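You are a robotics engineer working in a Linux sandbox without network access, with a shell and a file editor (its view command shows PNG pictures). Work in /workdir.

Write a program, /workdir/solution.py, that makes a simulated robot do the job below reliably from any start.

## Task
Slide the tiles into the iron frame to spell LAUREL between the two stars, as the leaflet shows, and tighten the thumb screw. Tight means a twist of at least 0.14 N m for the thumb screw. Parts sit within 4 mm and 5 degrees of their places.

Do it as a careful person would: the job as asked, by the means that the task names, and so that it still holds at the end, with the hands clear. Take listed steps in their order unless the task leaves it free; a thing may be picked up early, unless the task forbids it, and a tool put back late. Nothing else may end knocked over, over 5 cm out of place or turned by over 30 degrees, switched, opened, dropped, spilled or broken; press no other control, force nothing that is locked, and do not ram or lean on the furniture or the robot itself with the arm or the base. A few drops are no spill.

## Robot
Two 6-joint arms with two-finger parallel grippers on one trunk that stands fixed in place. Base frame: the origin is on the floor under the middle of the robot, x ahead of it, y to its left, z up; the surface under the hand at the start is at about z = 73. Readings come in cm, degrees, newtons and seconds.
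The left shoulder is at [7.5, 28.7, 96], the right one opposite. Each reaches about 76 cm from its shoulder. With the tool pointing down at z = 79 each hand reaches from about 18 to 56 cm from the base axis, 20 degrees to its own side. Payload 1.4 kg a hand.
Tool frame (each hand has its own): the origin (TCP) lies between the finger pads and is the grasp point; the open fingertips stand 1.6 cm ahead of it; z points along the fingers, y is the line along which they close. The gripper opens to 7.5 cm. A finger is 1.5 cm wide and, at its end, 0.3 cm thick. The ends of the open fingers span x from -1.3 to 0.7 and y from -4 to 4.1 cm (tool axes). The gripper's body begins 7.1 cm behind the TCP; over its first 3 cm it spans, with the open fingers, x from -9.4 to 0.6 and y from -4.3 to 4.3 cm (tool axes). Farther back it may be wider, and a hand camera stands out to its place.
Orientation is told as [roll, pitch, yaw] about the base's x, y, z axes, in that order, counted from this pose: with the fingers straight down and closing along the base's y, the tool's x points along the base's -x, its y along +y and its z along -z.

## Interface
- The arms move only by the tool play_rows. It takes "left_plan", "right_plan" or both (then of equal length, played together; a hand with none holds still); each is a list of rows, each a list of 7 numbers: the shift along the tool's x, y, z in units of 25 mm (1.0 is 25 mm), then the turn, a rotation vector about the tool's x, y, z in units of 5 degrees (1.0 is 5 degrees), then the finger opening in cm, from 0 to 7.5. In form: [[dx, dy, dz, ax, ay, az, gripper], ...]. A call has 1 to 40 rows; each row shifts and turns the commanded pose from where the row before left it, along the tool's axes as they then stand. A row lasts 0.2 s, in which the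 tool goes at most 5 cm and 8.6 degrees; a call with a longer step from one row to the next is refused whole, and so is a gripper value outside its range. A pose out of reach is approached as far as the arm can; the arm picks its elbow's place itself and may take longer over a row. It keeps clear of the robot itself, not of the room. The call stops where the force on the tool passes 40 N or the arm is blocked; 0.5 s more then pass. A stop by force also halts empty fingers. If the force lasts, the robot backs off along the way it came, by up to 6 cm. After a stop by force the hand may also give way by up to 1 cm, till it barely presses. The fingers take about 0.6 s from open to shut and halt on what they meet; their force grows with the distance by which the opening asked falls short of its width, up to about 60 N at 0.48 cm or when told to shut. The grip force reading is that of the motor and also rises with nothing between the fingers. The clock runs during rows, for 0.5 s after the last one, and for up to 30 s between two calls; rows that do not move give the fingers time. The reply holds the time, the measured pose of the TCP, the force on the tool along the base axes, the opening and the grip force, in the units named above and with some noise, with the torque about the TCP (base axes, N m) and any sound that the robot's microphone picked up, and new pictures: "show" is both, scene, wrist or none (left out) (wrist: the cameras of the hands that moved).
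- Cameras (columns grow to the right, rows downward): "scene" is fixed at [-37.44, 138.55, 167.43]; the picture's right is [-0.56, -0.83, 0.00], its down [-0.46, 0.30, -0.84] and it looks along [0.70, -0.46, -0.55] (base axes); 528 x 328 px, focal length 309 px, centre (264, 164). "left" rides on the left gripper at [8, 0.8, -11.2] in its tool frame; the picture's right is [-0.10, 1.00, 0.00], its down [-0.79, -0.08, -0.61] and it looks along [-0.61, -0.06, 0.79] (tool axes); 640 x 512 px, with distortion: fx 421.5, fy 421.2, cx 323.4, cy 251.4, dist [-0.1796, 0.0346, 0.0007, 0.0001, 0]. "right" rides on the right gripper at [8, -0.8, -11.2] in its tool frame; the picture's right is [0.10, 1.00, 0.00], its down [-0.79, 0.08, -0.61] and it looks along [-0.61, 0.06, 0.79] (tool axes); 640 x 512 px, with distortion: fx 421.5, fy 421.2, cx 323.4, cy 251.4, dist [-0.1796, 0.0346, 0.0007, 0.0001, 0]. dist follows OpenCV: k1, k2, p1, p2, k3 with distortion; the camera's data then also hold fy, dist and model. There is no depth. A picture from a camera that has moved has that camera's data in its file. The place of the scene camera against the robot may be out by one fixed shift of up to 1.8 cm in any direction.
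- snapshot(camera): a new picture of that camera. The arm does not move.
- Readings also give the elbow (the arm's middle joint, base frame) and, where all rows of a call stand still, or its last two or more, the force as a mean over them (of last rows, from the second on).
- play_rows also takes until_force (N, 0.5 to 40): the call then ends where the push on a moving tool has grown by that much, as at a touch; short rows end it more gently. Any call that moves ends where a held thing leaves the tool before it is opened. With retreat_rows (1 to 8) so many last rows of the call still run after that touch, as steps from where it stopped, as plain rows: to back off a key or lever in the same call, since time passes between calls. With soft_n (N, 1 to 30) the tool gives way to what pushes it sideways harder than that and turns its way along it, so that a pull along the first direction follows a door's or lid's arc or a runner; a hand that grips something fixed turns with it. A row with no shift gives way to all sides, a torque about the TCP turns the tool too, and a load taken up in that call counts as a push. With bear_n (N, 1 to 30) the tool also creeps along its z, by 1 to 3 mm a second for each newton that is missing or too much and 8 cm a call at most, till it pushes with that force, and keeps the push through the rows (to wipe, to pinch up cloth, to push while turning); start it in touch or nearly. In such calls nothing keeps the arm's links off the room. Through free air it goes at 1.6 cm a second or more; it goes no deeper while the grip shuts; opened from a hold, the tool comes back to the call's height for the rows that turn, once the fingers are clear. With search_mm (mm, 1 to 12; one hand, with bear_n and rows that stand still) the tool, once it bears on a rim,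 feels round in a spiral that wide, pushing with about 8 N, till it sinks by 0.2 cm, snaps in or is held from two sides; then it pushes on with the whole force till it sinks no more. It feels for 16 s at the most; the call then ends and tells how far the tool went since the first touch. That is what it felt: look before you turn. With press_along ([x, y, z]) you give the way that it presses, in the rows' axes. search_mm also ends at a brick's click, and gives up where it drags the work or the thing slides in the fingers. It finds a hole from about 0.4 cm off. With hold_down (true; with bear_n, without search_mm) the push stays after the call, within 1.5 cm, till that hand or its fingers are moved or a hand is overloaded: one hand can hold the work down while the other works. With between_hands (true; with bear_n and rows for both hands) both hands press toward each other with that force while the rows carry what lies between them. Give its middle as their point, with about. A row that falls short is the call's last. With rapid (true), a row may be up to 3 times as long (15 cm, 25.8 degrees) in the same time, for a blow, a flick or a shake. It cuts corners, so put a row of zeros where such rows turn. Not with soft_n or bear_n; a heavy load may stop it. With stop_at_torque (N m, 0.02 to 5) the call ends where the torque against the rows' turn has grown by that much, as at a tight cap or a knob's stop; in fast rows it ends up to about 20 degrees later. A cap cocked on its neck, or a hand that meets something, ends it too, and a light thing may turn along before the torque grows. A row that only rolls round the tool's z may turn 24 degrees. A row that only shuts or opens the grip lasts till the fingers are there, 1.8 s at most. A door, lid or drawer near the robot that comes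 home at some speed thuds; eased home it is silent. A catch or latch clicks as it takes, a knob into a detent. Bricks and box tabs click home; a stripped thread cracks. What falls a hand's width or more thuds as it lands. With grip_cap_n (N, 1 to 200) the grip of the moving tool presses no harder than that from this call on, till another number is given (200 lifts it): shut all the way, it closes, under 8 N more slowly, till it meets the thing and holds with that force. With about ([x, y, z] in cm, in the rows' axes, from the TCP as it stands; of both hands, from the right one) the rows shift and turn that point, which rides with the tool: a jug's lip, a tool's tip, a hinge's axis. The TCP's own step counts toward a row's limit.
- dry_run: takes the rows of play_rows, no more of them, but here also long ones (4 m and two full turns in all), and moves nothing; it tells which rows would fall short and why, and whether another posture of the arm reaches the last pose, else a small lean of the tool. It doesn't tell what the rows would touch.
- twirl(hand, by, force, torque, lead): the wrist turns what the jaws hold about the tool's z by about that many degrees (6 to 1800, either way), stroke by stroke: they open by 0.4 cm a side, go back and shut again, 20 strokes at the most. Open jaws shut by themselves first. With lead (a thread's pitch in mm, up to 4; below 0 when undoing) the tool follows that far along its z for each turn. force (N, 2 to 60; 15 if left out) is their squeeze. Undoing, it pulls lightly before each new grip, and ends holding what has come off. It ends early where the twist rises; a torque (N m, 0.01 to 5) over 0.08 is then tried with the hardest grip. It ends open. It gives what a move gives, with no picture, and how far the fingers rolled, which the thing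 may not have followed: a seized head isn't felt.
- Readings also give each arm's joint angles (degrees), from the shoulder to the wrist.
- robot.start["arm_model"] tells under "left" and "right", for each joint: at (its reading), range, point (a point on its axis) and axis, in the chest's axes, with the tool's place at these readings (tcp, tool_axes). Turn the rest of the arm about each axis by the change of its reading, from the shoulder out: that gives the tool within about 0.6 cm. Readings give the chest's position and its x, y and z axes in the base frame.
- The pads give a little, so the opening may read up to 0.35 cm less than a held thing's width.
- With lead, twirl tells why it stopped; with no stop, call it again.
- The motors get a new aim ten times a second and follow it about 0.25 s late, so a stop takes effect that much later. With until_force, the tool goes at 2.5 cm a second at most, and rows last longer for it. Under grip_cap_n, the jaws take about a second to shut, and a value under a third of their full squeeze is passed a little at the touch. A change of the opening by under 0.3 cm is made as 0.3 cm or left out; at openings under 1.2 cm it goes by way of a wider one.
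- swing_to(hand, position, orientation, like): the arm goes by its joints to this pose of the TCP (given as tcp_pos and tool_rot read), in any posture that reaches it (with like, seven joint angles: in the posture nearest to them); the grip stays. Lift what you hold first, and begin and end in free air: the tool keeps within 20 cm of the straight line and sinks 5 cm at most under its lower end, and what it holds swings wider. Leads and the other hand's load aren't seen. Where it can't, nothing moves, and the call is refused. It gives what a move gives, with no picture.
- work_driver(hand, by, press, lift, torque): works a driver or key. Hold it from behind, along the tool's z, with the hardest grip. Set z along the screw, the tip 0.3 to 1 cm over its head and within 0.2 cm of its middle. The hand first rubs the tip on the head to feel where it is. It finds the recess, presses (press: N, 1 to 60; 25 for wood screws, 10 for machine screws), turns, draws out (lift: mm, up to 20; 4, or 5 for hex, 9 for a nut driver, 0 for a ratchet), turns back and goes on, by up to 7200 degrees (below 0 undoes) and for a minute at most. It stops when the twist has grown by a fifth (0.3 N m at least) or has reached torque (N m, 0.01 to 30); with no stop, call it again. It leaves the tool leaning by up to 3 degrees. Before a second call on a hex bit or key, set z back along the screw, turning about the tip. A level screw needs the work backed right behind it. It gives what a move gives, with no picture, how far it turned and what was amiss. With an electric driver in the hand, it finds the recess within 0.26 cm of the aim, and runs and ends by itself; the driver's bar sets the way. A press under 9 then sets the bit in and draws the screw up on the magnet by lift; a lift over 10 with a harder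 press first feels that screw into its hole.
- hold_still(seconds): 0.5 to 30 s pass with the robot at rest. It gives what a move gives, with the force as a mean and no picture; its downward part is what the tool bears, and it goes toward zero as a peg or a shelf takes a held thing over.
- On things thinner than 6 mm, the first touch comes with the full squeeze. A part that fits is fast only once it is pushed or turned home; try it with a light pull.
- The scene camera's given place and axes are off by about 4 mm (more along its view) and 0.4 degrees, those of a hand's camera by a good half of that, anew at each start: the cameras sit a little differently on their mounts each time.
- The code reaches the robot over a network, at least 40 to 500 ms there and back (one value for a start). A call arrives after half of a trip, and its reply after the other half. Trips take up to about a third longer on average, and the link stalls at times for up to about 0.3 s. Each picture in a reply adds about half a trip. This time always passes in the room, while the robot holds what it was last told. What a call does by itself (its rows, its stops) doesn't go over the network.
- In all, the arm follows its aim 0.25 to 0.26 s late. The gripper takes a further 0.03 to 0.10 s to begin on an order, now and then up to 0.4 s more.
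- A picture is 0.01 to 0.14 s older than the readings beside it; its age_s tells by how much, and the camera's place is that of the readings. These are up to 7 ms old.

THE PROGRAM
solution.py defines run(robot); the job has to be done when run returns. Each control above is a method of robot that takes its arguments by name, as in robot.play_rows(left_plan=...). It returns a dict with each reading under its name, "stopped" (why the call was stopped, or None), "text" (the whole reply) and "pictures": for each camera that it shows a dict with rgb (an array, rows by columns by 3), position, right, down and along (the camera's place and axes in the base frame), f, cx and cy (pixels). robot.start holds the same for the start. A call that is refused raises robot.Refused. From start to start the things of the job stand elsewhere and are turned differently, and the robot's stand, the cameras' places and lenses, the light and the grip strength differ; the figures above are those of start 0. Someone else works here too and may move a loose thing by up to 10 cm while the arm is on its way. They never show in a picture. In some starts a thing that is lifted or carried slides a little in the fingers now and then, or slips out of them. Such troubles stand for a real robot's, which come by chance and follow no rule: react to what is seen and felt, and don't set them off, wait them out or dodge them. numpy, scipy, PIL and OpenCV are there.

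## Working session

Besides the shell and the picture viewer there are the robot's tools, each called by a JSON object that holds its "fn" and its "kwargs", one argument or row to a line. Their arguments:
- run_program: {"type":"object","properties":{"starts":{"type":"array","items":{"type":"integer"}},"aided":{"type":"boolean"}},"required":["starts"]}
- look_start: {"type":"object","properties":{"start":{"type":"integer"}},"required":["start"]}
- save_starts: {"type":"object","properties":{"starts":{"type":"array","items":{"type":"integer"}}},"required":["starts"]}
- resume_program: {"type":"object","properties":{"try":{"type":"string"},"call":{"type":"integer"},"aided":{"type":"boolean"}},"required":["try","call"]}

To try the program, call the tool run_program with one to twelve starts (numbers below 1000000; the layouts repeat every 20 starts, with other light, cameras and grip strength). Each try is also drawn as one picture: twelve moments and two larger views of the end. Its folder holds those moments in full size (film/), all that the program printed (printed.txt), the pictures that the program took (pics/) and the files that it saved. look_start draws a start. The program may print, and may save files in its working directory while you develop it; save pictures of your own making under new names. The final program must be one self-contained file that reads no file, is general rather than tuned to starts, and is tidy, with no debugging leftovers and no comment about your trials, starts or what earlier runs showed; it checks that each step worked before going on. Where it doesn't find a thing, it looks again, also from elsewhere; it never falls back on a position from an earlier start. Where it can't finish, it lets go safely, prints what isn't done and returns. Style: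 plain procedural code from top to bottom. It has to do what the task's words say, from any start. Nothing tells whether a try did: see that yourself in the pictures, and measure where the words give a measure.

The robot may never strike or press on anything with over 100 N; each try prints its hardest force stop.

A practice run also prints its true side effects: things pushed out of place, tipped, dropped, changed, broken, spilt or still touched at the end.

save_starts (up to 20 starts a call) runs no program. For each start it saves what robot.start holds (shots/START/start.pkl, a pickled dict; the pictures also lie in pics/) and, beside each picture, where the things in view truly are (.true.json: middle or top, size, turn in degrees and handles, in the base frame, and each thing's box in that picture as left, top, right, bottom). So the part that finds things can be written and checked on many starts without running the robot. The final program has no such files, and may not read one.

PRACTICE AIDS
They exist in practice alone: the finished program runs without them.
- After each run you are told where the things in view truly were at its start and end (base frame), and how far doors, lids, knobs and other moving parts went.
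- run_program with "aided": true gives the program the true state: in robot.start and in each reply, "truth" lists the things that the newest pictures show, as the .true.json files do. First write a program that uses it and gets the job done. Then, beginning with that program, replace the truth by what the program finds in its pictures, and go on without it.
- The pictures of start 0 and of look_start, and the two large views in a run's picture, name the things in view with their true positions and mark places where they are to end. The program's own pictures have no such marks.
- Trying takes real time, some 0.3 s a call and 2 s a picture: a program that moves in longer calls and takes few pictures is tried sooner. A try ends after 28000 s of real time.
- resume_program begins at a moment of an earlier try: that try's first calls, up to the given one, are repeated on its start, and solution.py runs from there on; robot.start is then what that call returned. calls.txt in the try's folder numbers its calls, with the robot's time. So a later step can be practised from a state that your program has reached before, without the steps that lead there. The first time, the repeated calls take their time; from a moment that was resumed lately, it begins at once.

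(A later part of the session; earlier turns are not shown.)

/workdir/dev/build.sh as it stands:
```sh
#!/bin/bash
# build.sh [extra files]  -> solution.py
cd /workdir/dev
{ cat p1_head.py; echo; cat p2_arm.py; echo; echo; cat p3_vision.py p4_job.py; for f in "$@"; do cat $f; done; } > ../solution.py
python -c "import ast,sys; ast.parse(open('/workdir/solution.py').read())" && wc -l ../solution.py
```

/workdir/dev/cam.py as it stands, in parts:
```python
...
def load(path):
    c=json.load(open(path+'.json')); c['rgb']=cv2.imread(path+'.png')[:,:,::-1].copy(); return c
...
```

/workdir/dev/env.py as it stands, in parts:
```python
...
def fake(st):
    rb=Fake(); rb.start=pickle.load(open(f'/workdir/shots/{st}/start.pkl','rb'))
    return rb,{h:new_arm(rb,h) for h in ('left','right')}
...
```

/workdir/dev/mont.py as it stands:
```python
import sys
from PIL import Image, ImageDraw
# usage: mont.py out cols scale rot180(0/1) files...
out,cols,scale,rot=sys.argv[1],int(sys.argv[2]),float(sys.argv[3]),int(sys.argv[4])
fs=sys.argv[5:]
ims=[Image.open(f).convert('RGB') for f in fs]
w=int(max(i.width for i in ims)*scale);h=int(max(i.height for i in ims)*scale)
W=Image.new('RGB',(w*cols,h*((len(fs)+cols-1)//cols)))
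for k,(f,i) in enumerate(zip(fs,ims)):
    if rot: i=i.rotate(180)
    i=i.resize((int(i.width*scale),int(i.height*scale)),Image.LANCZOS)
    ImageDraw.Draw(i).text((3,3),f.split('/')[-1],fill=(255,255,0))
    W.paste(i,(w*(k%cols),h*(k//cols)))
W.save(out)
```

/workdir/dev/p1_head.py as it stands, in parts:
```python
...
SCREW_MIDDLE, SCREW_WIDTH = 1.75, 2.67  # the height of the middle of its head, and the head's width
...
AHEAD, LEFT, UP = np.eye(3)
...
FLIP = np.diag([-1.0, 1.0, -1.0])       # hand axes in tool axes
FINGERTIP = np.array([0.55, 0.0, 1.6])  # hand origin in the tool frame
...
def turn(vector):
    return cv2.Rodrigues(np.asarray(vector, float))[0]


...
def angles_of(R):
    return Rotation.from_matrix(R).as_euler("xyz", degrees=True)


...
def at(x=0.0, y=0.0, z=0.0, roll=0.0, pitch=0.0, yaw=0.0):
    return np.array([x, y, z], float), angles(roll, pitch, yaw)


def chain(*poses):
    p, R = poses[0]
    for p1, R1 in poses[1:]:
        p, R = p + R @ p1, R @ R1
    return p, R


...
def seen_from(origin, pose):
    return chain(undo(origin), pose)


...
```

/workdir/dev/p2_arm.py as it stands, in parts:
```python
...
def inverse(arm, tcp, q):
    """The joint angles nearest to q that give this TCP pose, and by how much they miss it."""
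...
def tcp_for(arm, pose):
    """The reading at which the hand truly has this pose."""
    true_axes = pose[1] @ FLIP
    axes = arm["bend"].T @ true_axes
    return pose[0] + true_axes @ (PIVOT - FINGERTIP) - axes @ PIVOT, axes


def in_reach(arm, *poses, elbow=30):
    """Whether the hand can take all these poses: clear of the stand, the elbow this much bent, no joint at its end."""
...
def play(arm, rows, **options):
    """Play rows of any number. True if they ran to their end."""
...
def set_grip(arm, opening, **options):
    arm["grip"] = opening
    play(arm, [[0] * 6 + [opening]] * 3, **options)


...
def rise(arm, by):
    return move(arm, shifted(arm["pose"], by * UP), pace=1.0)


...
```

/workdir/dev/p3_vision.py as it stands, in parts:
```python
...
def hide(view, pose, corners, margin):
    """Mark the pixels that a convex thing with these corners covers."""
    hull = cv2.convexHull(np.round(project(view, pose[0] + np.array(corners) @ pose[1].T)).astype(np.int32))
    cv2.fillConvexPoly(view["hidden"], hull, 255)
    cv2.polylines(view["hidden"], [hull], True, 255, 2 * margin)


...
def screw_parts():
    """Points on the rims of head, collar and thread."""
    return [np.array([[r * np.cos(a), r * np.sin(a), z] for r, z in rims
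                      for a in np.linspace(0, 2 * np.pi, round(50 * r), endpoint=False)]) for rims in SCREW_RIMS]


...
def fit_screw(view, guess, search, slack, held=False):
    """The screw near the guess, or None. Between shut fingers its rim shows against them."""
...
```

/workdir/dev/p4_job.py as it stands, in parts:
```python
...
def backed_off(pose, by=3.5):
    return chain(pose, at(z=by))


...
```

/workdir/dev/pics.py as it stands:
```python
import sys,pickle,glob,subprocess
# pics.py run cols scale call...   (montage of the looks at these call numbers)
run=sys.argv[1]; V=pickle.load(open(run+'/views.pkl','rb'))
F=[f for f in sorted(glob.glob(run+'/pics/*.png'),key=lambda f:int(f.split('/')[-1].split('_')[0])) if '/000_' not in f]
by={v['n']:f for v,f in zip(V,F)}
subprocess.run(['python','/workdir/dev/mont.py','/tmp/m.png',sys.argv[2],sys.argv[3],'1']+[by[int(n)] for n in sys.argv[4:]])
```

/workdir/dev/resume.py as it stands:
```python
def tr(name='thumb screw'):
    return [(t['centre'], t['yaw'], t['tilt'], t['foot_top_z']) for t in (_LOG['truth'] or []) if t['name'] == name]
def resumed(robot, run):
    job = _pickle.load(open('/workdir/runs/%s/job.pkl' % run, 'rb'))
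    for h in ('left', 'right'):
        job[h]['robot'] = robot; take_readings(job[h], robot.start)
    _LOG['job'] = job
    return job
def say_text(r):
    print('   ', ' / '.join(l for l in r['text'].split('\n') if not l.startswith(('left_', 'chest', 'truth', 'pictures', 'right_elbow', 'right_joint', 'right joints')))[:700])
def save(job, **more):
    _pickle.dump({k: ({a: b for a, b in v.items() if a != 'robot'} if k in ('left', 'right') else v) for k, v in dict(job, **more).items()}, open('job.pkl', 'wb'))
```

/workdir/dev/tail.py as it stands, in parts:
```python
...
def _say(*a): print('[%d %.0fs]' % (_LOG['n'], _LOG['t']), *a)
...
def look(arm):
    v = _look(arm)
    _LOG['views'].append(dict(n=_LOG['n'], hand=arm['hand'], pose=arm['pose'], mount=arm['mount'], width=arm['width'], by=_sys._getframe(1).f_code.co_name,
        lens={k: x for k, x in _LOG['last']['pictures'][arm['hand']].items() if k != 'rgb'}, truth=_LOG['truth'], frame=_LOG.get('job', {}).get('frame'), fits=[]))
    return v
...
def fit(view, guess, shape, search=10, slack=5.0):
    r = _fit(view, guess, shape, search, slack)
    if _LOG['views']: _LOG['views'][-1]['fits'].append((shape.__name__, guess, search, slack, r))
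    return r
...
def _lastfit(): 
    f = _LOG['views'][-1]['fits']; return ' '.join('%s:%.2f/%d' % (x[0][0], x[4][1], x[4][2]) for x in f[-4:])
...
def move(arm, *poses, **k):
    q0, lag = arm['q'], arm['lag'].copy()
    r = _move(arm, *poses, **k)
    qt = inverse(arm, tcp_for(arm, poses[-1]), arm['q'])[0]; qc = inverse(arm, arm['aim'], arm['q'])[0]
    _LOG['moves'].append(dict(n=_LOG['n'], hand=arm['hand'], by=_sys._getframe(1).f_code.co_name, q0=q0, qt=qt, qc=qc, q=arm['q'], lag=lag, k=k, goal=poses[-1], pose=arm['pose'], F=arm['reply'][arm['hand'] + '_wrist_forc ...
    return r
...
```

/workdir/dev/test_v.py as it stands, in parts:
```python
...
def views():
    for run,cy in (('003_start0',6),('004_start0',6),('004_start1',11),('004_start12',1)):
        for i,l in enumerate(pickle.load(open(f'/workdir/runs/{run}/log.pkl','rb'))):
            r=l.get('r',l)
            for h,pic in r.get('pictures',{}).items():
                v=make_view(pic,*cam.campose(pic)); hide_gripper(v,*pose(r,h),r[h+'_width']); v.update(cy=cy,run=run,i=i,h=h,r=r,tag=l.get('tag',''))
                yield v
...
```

```bash
cd /workdir && cat > /tmp/a.py <<'E'
exec(open('/workdir/dev/env.py').read())
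rb,A=fake(0); arm=A['right']
print(np.c_[arm['low'],arm['high']].T)
for c in (1,6,11):
  for lean in (0,10,20,35):
    print('c',c,'lean',lean)
    out=[]
    for yaw in range(130,-131,-20):
        pose=chain(at(46.9,c-14.1,75.0,yaw=yaw),at(z=1.75,pitch=-lean),at(-0.5,0,-0.4))
        q,miss=inverse(arm,tcp_for(arm,pose),np.array([0.0,45,70,45,90,0]))
        out.append('%d:%s%d/%d/%d'%(yaw,'' if in_reach(arm,pose) else 'X',q[2],q[4],q[5]))
    print('  ',' '.join(out))
E
python /tmp/a.py
```

```text
[[-147.5  -87.5    2.5  -87.5    2.5 -117.5]
 [ 172.5  117.5  174.5   87.5  177.5  117.5]]
c 1 lean 0
   130:86/90/-101 110:80/90/-81 90:74/90/-62 70:68/90/-43 50:64/90/-25 30:62/90/-6 10:62/90/11 -10:65/90/29 -30:70/90/48 -50:75/90/67 -70:82/90/86 -90:87/90/106 -110:X92/90/117 -130:X97/89/117
c 1 lean 10
   130:82/80/-106 110:82/80/-85 90:82/80/-65 70:82/82/-45 50:82/85/-26 30:82/88/-7 10:82/92/11 -10:82/95/31 -30:82/97/50 -50:82/99/70 -70:82/100/90 -90:82/99/111 -110:X82/97/117 -130:X83/94/117
c 1 lean 20
   130:75/71/-111 110:82/70/-90 90:88/71/-68 70:93/74/-47 50:96/80/-27 30:97/87/-7 10:97/94/12 -10:95/100/32 -30:91/106/52 -50:86/109/73 -70:80/109/95 -90:X74/108/116 -110:X69/104/117 -130:X66/99/117
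c 1 lean 35
   130:X62/58/-117 110:79/55/-97 90:94/56/-72 70:106/62/-48 50:114/72/-27 30:117/84/-7 10:117/98/12 -10:112/110/32 -30:103/119/54 -50:91/124/78 -70:75/124/103 -90:X57/119/117 -110:X37/114/117 -130:X2/113/117
c 6 lean 0
   130:76/90/-96 110:69/90/-76 90:62/90/-57 70:55/90/-38 50:51/90/-19 30:48/90/-1 10:50/90/16 -10:54/90/35 -30:61/90/53 -50:68/90/72 -70:75/90/92 -90:81/90/113 -110:X86/89/117 -130:X91/89/117
c 6 lean 10
   130:73/80/-100 110:73/80/-80 90:73/81/-60 70:73/83/-40 50:73/86/-20 30:73/89/-1 10:73/93/17 -10:73/96/36 -30:73/98/56 -50:73/99/76 -70:73/99/96 -90:X73/98/117 -110:X73/96/117 -130:X75/93/117
c 6 lean 20
   130:68/70/-104 110:75/70/-83 90:81/72/-62 70:86/76/-41 50:89/82/-21 30:90/89/-1 10:89/96/17 -10:87/102/37 -30:82/107/58 -50:76/109/79 -70:69/109/101 -90:X62/107/117 -110:X56/102/117 -130:X55/97/117
c 6 lean 35
   130:56/57/-113 110:75/55/-89 90:91/57/-65 70:102/64/-42 50:109/75/-21 30:111/88/-1 10:110/101/17 -10:104/113/38 -30:93/121/61 -50:78/124/85 -70:60/123/109 -90:X34/118/117 -110:X12/114/117 -130:X7/111/117
c 11 lean 0
   130:62/90/-91 110:53/90/-71 90:43/90/-52 70:32/90/-33 50:X18/90/-15 30:X12/90/3 10:X23/90/21 -10:36/90/40 -30:46/90/58 -50:56/90/78 -70:65/90/98 -90:X72/90/117 -110:X78/89/117 -130:X83/89/117
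c 11 lean 10
   130:60/80/-95 110:60/80/-74 90:60/81/-54 70:60/84/-35 50:60/87/-15 30:60/90/3 10:60/93/22 -10:60/96/41 -30:60/98/61 -50:60/99/81 -70:60/99/102 -90:X60/98/117 -110:X61/96/117 -130:X65/93/117
c 11 lean 20
   130:56/70/-99 110:65/70/-78 90:72/73/-56 70:77/77/-36 50:80/84/-16 30:81/91/3 10:79/98/22 -10:76/103/43 -30:70/108/64 -50:62/109/85 -70:53/109/106 -90:X43/106/117 -110:X35/101/117 -130:X32/97/117
c 11 lean 35
   130:45/56/-107 110:69/55/-83 90:85/59/-58 70:96/67/-36 50:102/79/-15 30:104/92/3 10:101/105/22 -10:93/115/43 -30:80/122/66 -50:62/124/91 -70:X32/122/114 -90:X2/118/117 -110:X2/116/117 -130:X2/112/117
```

```bash
cd /workdir/dev && cat >> /tmp/common.py <<'E'
def see(job, st, guess, search, tag=''):
    arm = job['right']
    view = look(arm); s = fit_screw(view, guess, search, 1.0, arm['width'] < 3)
    if s:
        for part in screw_parts(): hide(view, s, part, 1)
    t = fit(view, st['star'], tile_shape, 24, 2.0)
    if t[1] > 0.7 and t[2] > 45: st['star'] = at(*t[0][0], yaw=angles_of(t[0][1])[2])
    H = chain(st['star'], st['hole'])
    _say(tag, 'in hole', s and seen_from(H, s)[0], 'hand', s and seen_from(at(*s[0], yaw=angles_of(arm['pose'][1])[2]), arm['pose'])[0], 'yaw %.0f' % angles_of(arm['pose'][1])[2], 'w', arm['width'], 'F', arm['reply']['right_wrist_force'], arm['reply']['right_torque'], _lastfit(), tr())
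    return s
def spin(arm, point, by, step=6, **options):
    count = int(np.ceil(abs(by) / step))
    down = FLIP @ arm["pose"][1].T @ -UP
    about = FINGERTIP + FLIP @ seen_from(arm["pose"], (point, np.eye(3)))[0]
    done = play(arm, [[0, 0, 0, *(down * by / count / 5), arm["grip"]]] * count, about=[float(v) for v in about], **options)
    if done: arm["aim"] = chain(arm["aim"], (about, turn(down * np.radians(by))), (-about, np.eye(3)))
    return done
E
cat > /tmp/x.py <<'E'
def experiment(robot):
    job = resumed(robot, '024_start12'); st = job['st']; arm = job['right']; screw = job['screw']
    grasp = chain(at(z=SCREW_MIDDLE, pitch=-10), at(-0.5, 0, -0.2))
    arm['grip'] = 4.2
    rise(arm, 2)
    screw = at(*screw[0], yaw=100)
    move(arm, backed_off(chain(screw, grasp), 2), pace=2)
    screw = at(*see(job, st, screw, 30)[0], yaw=100)
    for k in range(9):
        for _ in range(3):
            move(arm, chain(screw, grasp), pace=1.0, touching=True)
            screw = at(*(see(job, st, screw, 20, '  aim') or screw)[0], yaw=100)
            if np.abs(arm["pose"][0] - chain(screw, grasp)[0]).max() < 0.2: break
        set_grip(arm, 0, grip_cap_n=8)
        print('   gripped', arm['width'], arm['reply']['right_grip_force'], arm['reply']['right_torque'])
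        done = spin(arm, screw[0], 165, stop_at_torque=0.15)
        see(job, st, screw, 20, 'STROKE %d %s' % (k, done))
        set_grip(arm, 4.2)
        spin(arm, screw[0], angles_of(arm['pose'][1])[2] - 100, step=8)
        if not done: break
    save(job, st=st, screw=screw)
E
./build.sh tail.py resume.py /tmp/common.py /tmp/x.py
```

```text
1160 ../solution.py
```

{"fn": "resume_program", "kwargs": {
  "try": "024_start12",
  "call": 453,
  "aided": true
}}

```text
start 12: the program ran to its end; ended at 790 s after 87 calls; force stops 0; side effects: none; picture: runs/026_start12/film.png
truly, at the start (base frame, cm): star tile middle [56.1, 22.5, 75.6], turned -88.0 degrees; letter l tile middle [45.4, -20.5, 75.6], turned -93.0 degrees; letter a tile middle [56.1, -27.5, 75.6], turned -89.0 degrees; letter u tile middle [45.4, 29.5, 75.6], turned 88.0 degrees; letter r tile middle [56.1, -20.5, 75.6], turned -92.0 degrees; letter e tile middle [45.4, -27.5, 75.6], turned -87.0 degrees; letter l tile middle [56.1, 29.5, 75.6], turned 91.0 degrees; star tile middle [45.4, 22.5, 75.6], turned -91.0 degrees; thumb screw middle [64.4, -24.0, 76.1], turned -90.0 degrees
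truly, at the end (base frame, cm): star tile middle [46.8, -10.8, 75.5], turned -90.0 degrees; letter l tile middle [46.9, 10.4, 75.5], turned -90.0 degrees; letter a tile middle [46.9, 6.9, 75.5], turned -90.0 degrees; letter u tile middle [46.8, 3.4, 75.5], turned -90.0 degrees; letter r tile middle [46.9, -0.1, 75.5], turned -90.0 degrees; letter e tile middle [46.9, -3.6, 75.5], turned -90.0 degrees; letter l tile middle [46.9, -7.1, 75.5], turned -90.0 degrees; star tile middle [46.9, 13.9, 75.5], turned -90.0 degrees; thumb screw middle [46.9, -13.1, 75.8], turned -47.0 degrees; iron frame middle [46.9, 1.0, 75.3], turned -90.0 degrees; tile work board middle [55.4, 1.0, 74.2], turned -90.0 degrees; house sign leaflet middle [82.9, -37.5, 86.3], turned -90.0 degrees
.68/56 t:0.76/56 [([46.8, -13.2, 76.0], 84.0, 0, [74.7, 77.2])]
[54 727s]   aim in hole [-0.09 -2.75 -0.9 ] hand [-0.45 -0.32  1.43] yaw 100 w 4.24 F [1.5, 0.9, -0.2] [0.04, 0.0, 0.0] s:0.83/67 t:0.74/54 [([46.8, -13.2, 76.0], 84.0, 0, [74.7, 77.2])]
[56 728s]   aim in hole [-0.11 -2.71 -0.95] hand [-0.52 -0.2   1.48] yaw 100 w 4.24 F [-0.2, -0.3, -0.5] [0.02, -0.03, 0.01] s:0.74/61 t:0.74/55 [([46.8, -13.2, 76.0], 84.0, 0, [74.7, 77.2])]
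   gripped 2.75 5.7 [0.02, -0.03, 0.06]
[59 736s] STROKE 5 True in hole [-0.05 -3.31 -0.13] hand [-0.39 -0.01  1.55] yaw -65 w 2.75 F [0.8, 0.2, -0.2] [-0.02, -0.02, 0.04] s:0.95/76 t:0.84/86 [([46.9, -13.2, 75.9], -79.0, 0, [74.7, 77.1])]
[63 744s]   aim in hole [ 0.59 -4.39  0.45] hand [-0.29 -0.27  1.43] yaw 100 w 4.24 F [-2.0, -1.1, 1.8] [0.0, 0.01, 0.01] s:0.78/64 t:0.97/77 [([46.9, -13.2, 75.9], -79.0, 0, [74.7, 77.1])]
[65 745s]   aim in hole [ 0.57 -4.36  0.4 ] hand [-0.34 -0.14  1.37] yaw 100 w 4.24 F [-1.4, -0.5, 0.2] [0.01, 0.0, -0.04] s:0.80/66 t:0.94/76 [([46.9, -13.2, 75.9], -79.0, 0, [74.7, 77.1])]
   gripped 2.7 12.0 [0.01, -0.04, 0.02]
[68 754s] STROKE 6 True in hole [ 0.95 -4.11  0.94] hand [-0.44 -0.    1.44] yaw -65 w 2.7 F [3.5, 0.5, 0.2] [-0.03, 0.05, 0.04] s:0.90/73 t:0.23/19 [([46.9, -13.1, 75.9], 117.0, 0, [74.7, 77.1])]
[72 762s]   aim in hole [ 0.54 -4.33  0.33] hand [-0.66 -0.04  1.54] yaw 100 w 4.21 F [0.9, 0.1, -0.6] [-0.02, 0.0, -0.01] s:0.78/64 t:0.96/76 [([46.9, -13.1, 75.9], 117.0, 0, [74.7, 77.1])]
   gripped 2.7 11.5 [-0.04, 0.04, 0.03]
[75 771s] STROKE 7 True in hole [ 0.9  -4.28  0.87] hand [-0.61  0.01  1.78] yaw -64 w 2.7 F [-0.7, 0.3, 0.0] [0.0, 0.03, 0.1] s:0.94/75 t:0.21/18 [([46.9, -13.1, 75.8], -41.0, 0, [74.6, 77.1])]
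[79 778s]   aim in hole [ 0.69 -4.57  0.49] hand [-0.48 -0.39  1.79] yaw 100 w 4.21 F [0.7, 0.2, 0.6] [0.03, 0.04, 0.02] s:0.78/64 t:0.96/77 [([46.9, -13.1, 75.8], -41.0, 0, [74.6, 77.1])]
[81 780s]   aim in hole [ 0.78 -4.72  0.6 ] hand [-0.54 -0.14  1.61] yaw 100 w 4.21 F [-3.1, -1.4, 1.3] [0.05, -0.01, 0.03] s:0.87/71 t:0.99/80 [([46.9, -13.1, 75.8], -41.0, 0, [74.6, 77.1])]
   gripped 2.73 10.7 [0.05, 0.01, 0.03]
[83 786s] REPLY play_rows stopped in row 8 (right hand): the torque grew by the amount asked; the commanded pose is now the measured one 
[85 786s] STROKE 8 False in hole [-0.09 -3.81 -0.14] hand [-0.26 -0.01  1.45] yaw 64 w 2.73 F [-0.2, 0.4, -0.2] [0.01, -0.07, 0.02] s:0.78/64 t:0.90/66 [([46.9, -13.1, 75.8], -47.0, 0, [74.6, 77.1])]
[87 790s] END
```

```bash
cd /workdir; head -c 4500 runs/026_start12/printed.txt; tail -2 runs/026_start12/calls.txt
```

```text
[3 634s]  in hole [ 0.1   0.03 -0.03] hand [-0.5  -0.21  3.91] yaw 100 w 4.16 F [2.8, 1.5, -0.3] [-0.03, -0.01, -0.06] s:0.83/74 t:0.86/73 [([46.8, -13.2, 76.2], -178.0, 0, [75.0, 77.4])]
[5 636s]   aim in hole [ 0.04  0.22 -0.15] hand [-0.54 -0.28  1.67] yaw 100 w 4.16 F [0.2, -0.2, 0.7] [-0.02, 0.05, 0.03] s:0.82/67 t:0.70/43 [([46.8, -13.2, 76.2], -178.0, 0, [75.0, 77.4])]
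[7 637s]   aim in hole [ 0.01  0.29 -0.11] hand [-0.51 -0.14  1.37] yaw 100 w 4.16 F [1.9, 0.2, -0.8] [-0.02, 0.03, 0.04] s:0.91/74 t:0.72/43 [([46.8, -13.2, 76.2], -178.0, 0, [75.0, 77.4])]
   gripped 2.73 11.1 [0.04, -0.08, 0.03]
[10 646s] STROKE 0 True in hole [-0.01  0.16 -0.02] hand [-0.5   0.01  1.25] yaw -65 w 2.73 F [1.5, -0.6, 0.9] [-0.04, -0.04, 0.08] s:0.93/75 t:0.92/105 [([46.8, -13.2, 76.2], 18.0, 0, [74.9, 77.4])]
[14 654s]   aim in hole [-0.37  0.14 -0.48] hand [-0.39 -0.32  1.5 ] yaw 100 w 4.21 F [0.6, -0.4, -1.3] [0.04, 0.05, 0.0] s:0.79/65 t:0.75/43 [([46.8, -13.2, 76.2], 18.0, 0, [74.9, 77.4])]
[16 655s]   aim in hole [-0.32 -0.96 -0.9 ] hand [-0.26 -0.17  1.49] yaw 100 w 4.21 F [-3.8, -1.0, 1.0] [-0.03, -0.04, 0.03] s:0.73/60 t:0.72/47 [([46.8, -13.2, 76.2], 18.0, 0, [74.9, 77.4])]
[18 656s]   aim in hole [-0.14 -2.89 -0.66] hand [-0.5  -0.26  1.58] yaw 100 w 4.21 F [0.7, 1.2, 0.6] [-0.03, 0.05, -0.03] s:0.80/66 t:0.73/54 [([46.8, -13.2, 76.2], 18.0, 0, [74.9, 77.4])]
   gripped 2.7 11.3 [-0.02, 0.05, -0.01]
[21 665s] STROKE 1 True in hole [-0.12 -3.33  0.15] hand [-0.66  0.01  1.66] yaw -65 w 2.73 F [1.1, 0.3, 0.8] [0.03, -0.06, 0.05] s:0.85/69 t:0.82/88 [([46.9, -13.2, 76.1], -146.0, 0, [74.9, 77.3])]
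[25 672s]   aim in hole [ 0.17 -1.92 -0.19] hand [-0.85 -0.23  1.66] yaw 100 w 4.21 F [1.9, 0.8, -0.1] [-0.03, 0.0, -0.04] s:0.82/67 t:0.71/46 [([46.9, -13.2, 76.1], -146.0, 0, [74.9, 77.3])]
[27 674s]   aim in hole [ 0.2 -1.9 -0.2] hand [-0.46 -0.24  1.65] yaw 100 w 4.21 F [-3.7, -1.1, -0.3] [0.02, -0.03, 0.01] s:0.79/65 t:0.71/47 [([46.9, -13.2, 76.1], -146.0, 0, [74.9, 77.3])]
[29 675s]   aim in hole [-0.01 -3.04 -0.58] hand [-0.42 -0.19  1.37] yaw 100 w 4.21 F [1.1, -0.2, 0.4] [0.04, 0.01, 0.0] s:0.78/64 t:0.72/55 [([46.9, -13.2, 76.1], -146.0, 0, [74.9, 77.3])]
   gripped 2.7 10.9 [0.0, 0.04, -0.01]
[32 684s] STROKE 2 True in hole [-0.1  -3.35  0.06] hand [-0.45  0.01  1.36] yaw -64 w 2.7 F [-2.0, -2.8, 0.1] [0.05, -0.08, 0.04] s:0.94/75 t:0.83/85 [([46.9, -13.2, 76.1], 51.0, 0, [74.8, 77.3])]
[36 692s]   aim in hole [-0.19 -2.68 -0.88] hand [-0.5  -0.22  1.65] yaw 100 w 4.21 F [1.8, 0.6, -0.6] [-0.02, 0.05, -0.06] s:0.76/62 t:0.74/55 [([46.9, -13.2, 76.1], 51.0, 0, [74.8, 77.3])]
[38 693s]   aim in hole [-0.17 -2.64 -0.9 ] hand [-0.63 -0.09  1.57] yaw 100 w 4.21 F [0.3, -0.2, -0.2] [0.03, 0.04, -0.02] s:0.88/72 t:0.73/55 [([46.9, -13.2, 76.1], 51.0, 0, [74.8, 77.3])]
   gripped 2.7 11.9 [0.0, 0.03, 0.03]
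[41 701s] STROKE 3 True in hole [-0.06 -3.35 -0.06] hand [-0.7   0.01  1.45] yaw -65 w 2.7 F [-1.8, -1.3, -0.6] [0.01, -0.04, 0.03] s:0.91/74 t:0.82/89 [([46.8, -13.2, 76.0], -113.0, 0, [74.8, 77.2])]
[45 709s]   aim in hole [-0.18 -2.64 -0.94] hand [-0.54 -0.15  1.55] yaw 100 w 4.21 F [-0.8, -0.3, -0.6] [0.0, 0.01, -0.02] s:0.89/73 t:0.73/54 [([46.8, -13.2, 76.0], -113.0, 0, [74.8, 77.2])]
   gripped 2.73 6.8 [0.03, -0.03, -0.02]
[48 718s] STROKE 4 True in hole [-0.06 -3.33 -0.08] hand [-0.54  0.    1.63] yaw -64 w 2.73 F [0.5, -0.6, -0.2] [0.03, -0.12, 0.03] s:0.91/73 t:0.82/87 [([46.8, -13.2, 76.0], 84.0, 0, [74.7, 77.2])]
[52 726s]   aim in hole [-0.18 -2.63 -1.02] hand [-0.51 -0.51  1.78] yaw 100 w 4.24 F [-0.1, 0.2, 0.3] [0.02, 0.04, -0.02] s:0.68/56 t:0.76/56 [([46.8, -13.2, 76.0], 84.0, 0, [74.7, 77.2])]
[54 727s]   aim in hole [-0.09 -2.75 -0.9 ] hand [-0.45 -0.32  1.43] yaw 100 w 4.24 F [1.5, 0.9, -0.2] [0.04, 0.0, 0.0] s:0.83/67 t:0.74/54 [([46.8, -13.2, 76.0], 84.0, 0, [74.7, 77.2])]
[56 728s]   aim in hole [-0.11 -2.71 -0.95] hand [-0.52 -0.2   1.48] yaw 100 w 4.24 F [-0.2, -0.3, -0.5] [0.02, -0.03, 0.01] s:0.74/61 t:0.74/55 [([46.8, -13.2, 76.0], 84.0, 0, [74.7, 77.2])]
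   gripped 2.75 5.7 [0.02, -0.03, 0.06]
[59 736s] STROKE 5 True in hole [-0.05 -3.31 -0.13] hand [-0.39 -0.01  1.55] yaw -65 w 2.75 F [0.8, 0.2, -0.2] [-0.02, -0.02, 0.04] s:0.95/76 t:0.84/86 [([46.9, -13.2, 75.9], -79.0, 0, [74.7, 77.1])]
[63 744s]   aim in hole [ 0.59 -4.39  0.45] hand [-0.29 -0.27  1.43] yaw 100 w 4.24 F [-2.0, -1.1, 1.8] [0.0, 0.01, 0.01] s:0.78/64 t:0.97/77 [([46.9, -13.2, 75.9], -79.0, 0, [74.7, 77.1])]
[65 745s]   aim539 788.0 s play_rows
540 789.6 s play_rows
```

```bash
cd /workdir && python - <<'E'
import pickle
V=pickle.load(open('runs/026_start12/views.pkl','rb'))
last=None
for v in V:
    s=[(t['name'][:8],t['centre'],t['yaw']) for t in v['truth'] if t['name'] in('star tile','iron frame') and t['centre'][1]<3]
    if s!=last: print(v['n'],s)
    last=s
E
python dev/pics.py runs/026_start12 3 0.7 7 10 18 59 75 85
```

```text
3 [('star til', [46.8, -10.6, 75.5], -90.0), ('iron fra', [46.8, 0.9, 75.3], -90.0)]
21 [('star til', [46.8, -10.6, 75.5], -90.0), ('iron fra', [46.9, 0.9, 75.3], -90.0)]
36 [('star til', [46.8, -10.8, 75.5], -90.0), ('iron fra', [46.9, 0.9, 75.3], -90.0)]
41 [('star til', [46.8, -10.8, 75.5], -90.0), ('iron fra', [46.8, 0.9, 75.3], -90.0)]
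59 [('star til', [46.8, -10.8, 75.5], -90.0), ('iron fra', [46.9, 0.9, 75.3], -90.0)]
68 [('star til', [46.8, -10.8, 75.5], -90.0), ('iron fra', [46.9, 1.0, 75.3], -90.0)]
```

View /tmp/m.png

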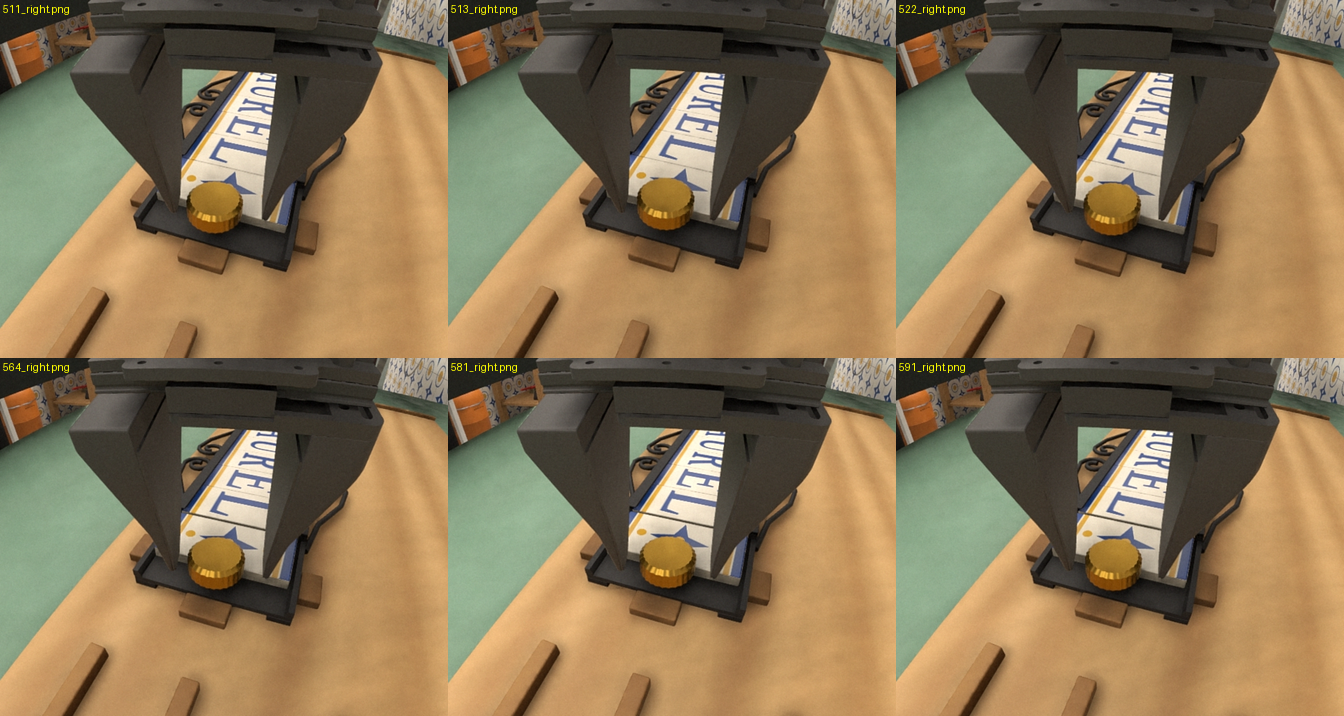

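```bash
cd /workdir/dev && cat > /tmp/x.py <<'E'
def experiment(robot):
    job = resumed(robot, '026_start12'); st = job['st']; arm = job['right']; screw = job['screw']
    grasp = chain(at(z=SCREW_MIDDLE, pitch=-10), at(-0.5, 0, -0.1))
    for _ in range(3):
        move(arm, chain(screw, grasp), pace=1.0, touching=True)
        screw = at(*(see(job, st, screw, 20, '  aim') or screw)[0], yaw=100)
        if np.abs(arm["pose"][0] - chain(screw, grasp)[0]).max() < 0.2: break
    set_grip(arm, 0, grip_cap_n=50)
    print('   gripped', arm['width'], arm['reply']['right_grip_force'], arm['reply']['right_torque'])
    for k in range(22):
        done = spin(arm, screw[0], 1 if k < 12 else 2, step=0.5)
        look(arm)
        print(k, done, 'aim %.1f yaw %.1f' % (angles_of(arm['aim'][1] @ FLIP)[2], angles_of(arm['tcp'][1] @ FLIP)[2]), arm['reply']['right_torque'], arm['reply']['right_wrist_force'], tr(), [l for l in arm['reply']['text'].split('\n') if 'sound' in l or 'hear' in l])
    set_grip(arm, 4.2)
    look(arm); print(tr())
E
./build.sh tail.py resume.py /tmp/common.py /tmp/x.py
```

```text
1154 ../solution.py
```

{"fn": "resume_program", "kwargs": {
  "try": "026_start12",
  "call": 540,
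  "aided": true
}}

```text
start 12: the program ran to its end; ended at 825 s after 51 calls; force stops 0; side effects: none; picture: runs/027_start12/film.png
truly, at the start (base frame, cm): star tile middle [56.1, 22.5, 75.6], turned -88.0 degrees; letter l tile middle [45.4, -20.5, 75.6], turned -93.0 degrees; letter a tile middle [56.1, -27.5, 75.6], turned -89.0 degrees; letter u tile middle [45.4, 29.5, 75.6], turned 88.0 degrees; letter r tile middle [56.1, -20.5, 75.6], turned -92.0 degrees; letter e tile middle [45.4, -27.5, 75.6], turned -87.0 degrees; letter l tile middle [56.1, 29.5, 75.6], turned 91.0 degrees; star tile middle [45.4, 22.5, 75.6], turned -91.0 degrees; thumb screw middle [64.4, -24.0, 76.1], turned -90.0 degrees
truly, at the end (base frame, cm): star tile middle [46.8, -10.8, 75.5], turned -90.0 degrees; letter l tile middle [46.9, 10.4, 75.5], turned -90.0 degrees; letter a tile middle [46.9, 6.9, 75.5], turned -90.0 degrees; letter u tile middle [46.8, 3.4, 75.5], turned -90.0 degrees; letter r tile middle [46.8, -0.1, 75.5], turned -90.0 degrees; letter e tile middle [46.9, -3.6, 75.5], turned -90.0 degrees; letter l tile middle [46.8, -7.1, 75.5], turned -90.0 degrees; star tile middle [46.9, 13.9, 75.5], turned -90.0 degrees; thumb screw middle [46.8, -13.1, 75.8], turned -60.0 degrees; iron frame middle [46.8, 1.0, 75.3], turned -90.0 degrees; tile work board middle [55.4, 1.0, 74.2], turned -90.0 degrees; house sign leaflet middle [82.9, -37.5, 86.3], turned -90.0 degrees
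0.7] [([46.9, -13.1, 75.8], -47.0, 0, [74.6, 77.1])] []
1 True aim 98.3 yaw 99.4 [0.03, -0.06, 0.19] [1.4, -0.4, 0.4] [([46.9, -13.1, 75.8], -48.0, 0, [74.6, 77.1])] []
2 True aim 97.3 yaw 98.6 [0.04, -0.06, 0.16] [1.1, -0.9, -0.5] [([46.9, -13.1, 75.8], -48.0, 0, [74.6, 77.1])] []
3 True aim 96.3 yaw 97.7 [0.03, -0.14, 0.26] [1.2, 0.4, -0.3] [([46.9, -13.1, 75.8], -49.0, 0, [74.6, 77.1])] []
4 True aim 95.3 yaw 96.7 [0.06, -0.19, 0.26] [0.5, -0.1, -0.4] [([46.9, -13.1, 75.8], -50.0, 0, [74.6, 77.1])] []
5 True aim 94.2 yaw 95.9 [0.04, -0.19, 0.19] [0.6, -0.4, -0.6] [([46.9, -13.1, 75.8], -51.0, 0, [74.6, 77.1])] []
6 True aim 93.2 yaw 94.8 [0.03, -0.19, 0.19] [1.3, 0.0, 0.6] [([46.9, -13.1, 75.8], -52.0, 0, [74.6, 77.1])] []
7 True aim 92.2 yaw 93.8 [0.02, -0.06, 0.21] [-1.2, -1.1, -0.2] [([46.9, -13.1, 75.8], -53.0, 0, [74.6, 77.1])] []
8 True aim 91.2 yaw 93.0 [0.03, -0.07, 0.28] [1.9, 0.2, -0.4] [([46.9, -13.1, 75.8], -54.0, 0, [74.6, 77.1])] []
9 True aim 90.2 yaw 92.2 [0.06, -0.09, 0.27] [-0.1, -0.4, -0.6] [([46.9, -13.1, 75.8], -55.0, 0, [74.6, 77.1])] []
10 True aim 89.2 yaw 91.1 [0.06, -0.06, 0.29] [-0.6, -1.5, -0.8] [([46.9, -13.1, 75.8], -56.0, 0, [74.6, 77.1])] []
11 True aim 88.2 yaw 90.2 [0.02, -0.1, 0.3] [2.6, 1.2, -0.1] [([46.9, -13.1, 75.8], -57.0, 0, [74.6, 77.1])] []
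12 True aim 86.2 yaw 88.0 [0.03, 0.03, 0.28] [-0.2, 0.0, 0.3] [([46.8, -13.1, 75.8], -59.0, 0, [74.6, 77.1])] []
13 True aim 84.2 yaw 87.0 [-0.05, 0.14, 0.4] [2.9, -0.9, 0.3] [([46.8, -13.1, 75.8], -60.0, 0, [74.6, 77.1])] []
14 True aim 82.2 yaw 85.8 [-0.02, 0.02, 0.53] [0.9, -0.5, -0.6] [([46.8, -13.1, 75.8], -60.0, 0, [74.6, 77.0])] []
15 True aim 80.1 yaw 83.2 [-0.01, 0.14, 0.43] [0.6, -0.8, 0.0] [([46.8, -13.1, 75.8], -60.0, 0, [74.6, 77.1])] []
16 True aim 78.1 yaw 81.1 [-0.03, 0.11, 0.42] [0.6, -0.5, 0.5] [([46.8, -13.1, 75.8], -60.0, 0, [74.6, 77.1])] []
17 True aim 76.1 yaw 78.9 [0.02, 0.12, 0.34] [1.5, -1.1, 0.0] [([46.8, -13.1, 75.8], -60.0, 0, [74.6, 77.1])] []
18 True aim 74.1 yaw 76.4 [0.0, -0.02, 0.29] [0.5, 0.5, 0.5] [([46.8, -13.1, 75.8], -60.0, 0, [74.6, 77.0])] []
19 True aim 72.1 yaw 74.5 [0.03, 0.01, 0.31] [2.8, -0.1, 0.7] [([46.8, -13.1, 75.8], -60.0, 0, [74.6, 77.0])] []
20 True aim 70.1 yaw 72.8 [0.02, 0.06, 0.42] [0.7, 0.5, 0.1] [([46.8, -13.1, 75.8], -60.0, 0, [74.6, 77.0])] []
21 True aim 68.0 yaw 71.4 [0.02, 0.0, 0.51] [1.8, 0.1, -0.3] [([46.8, -13.1, 75.8], -60.0, 0, [74.6, 77.0])] []
[([46.8, -13.1, 75.8], -60.0, 0, [74.6, 77.0])]
[51 825s] END
```

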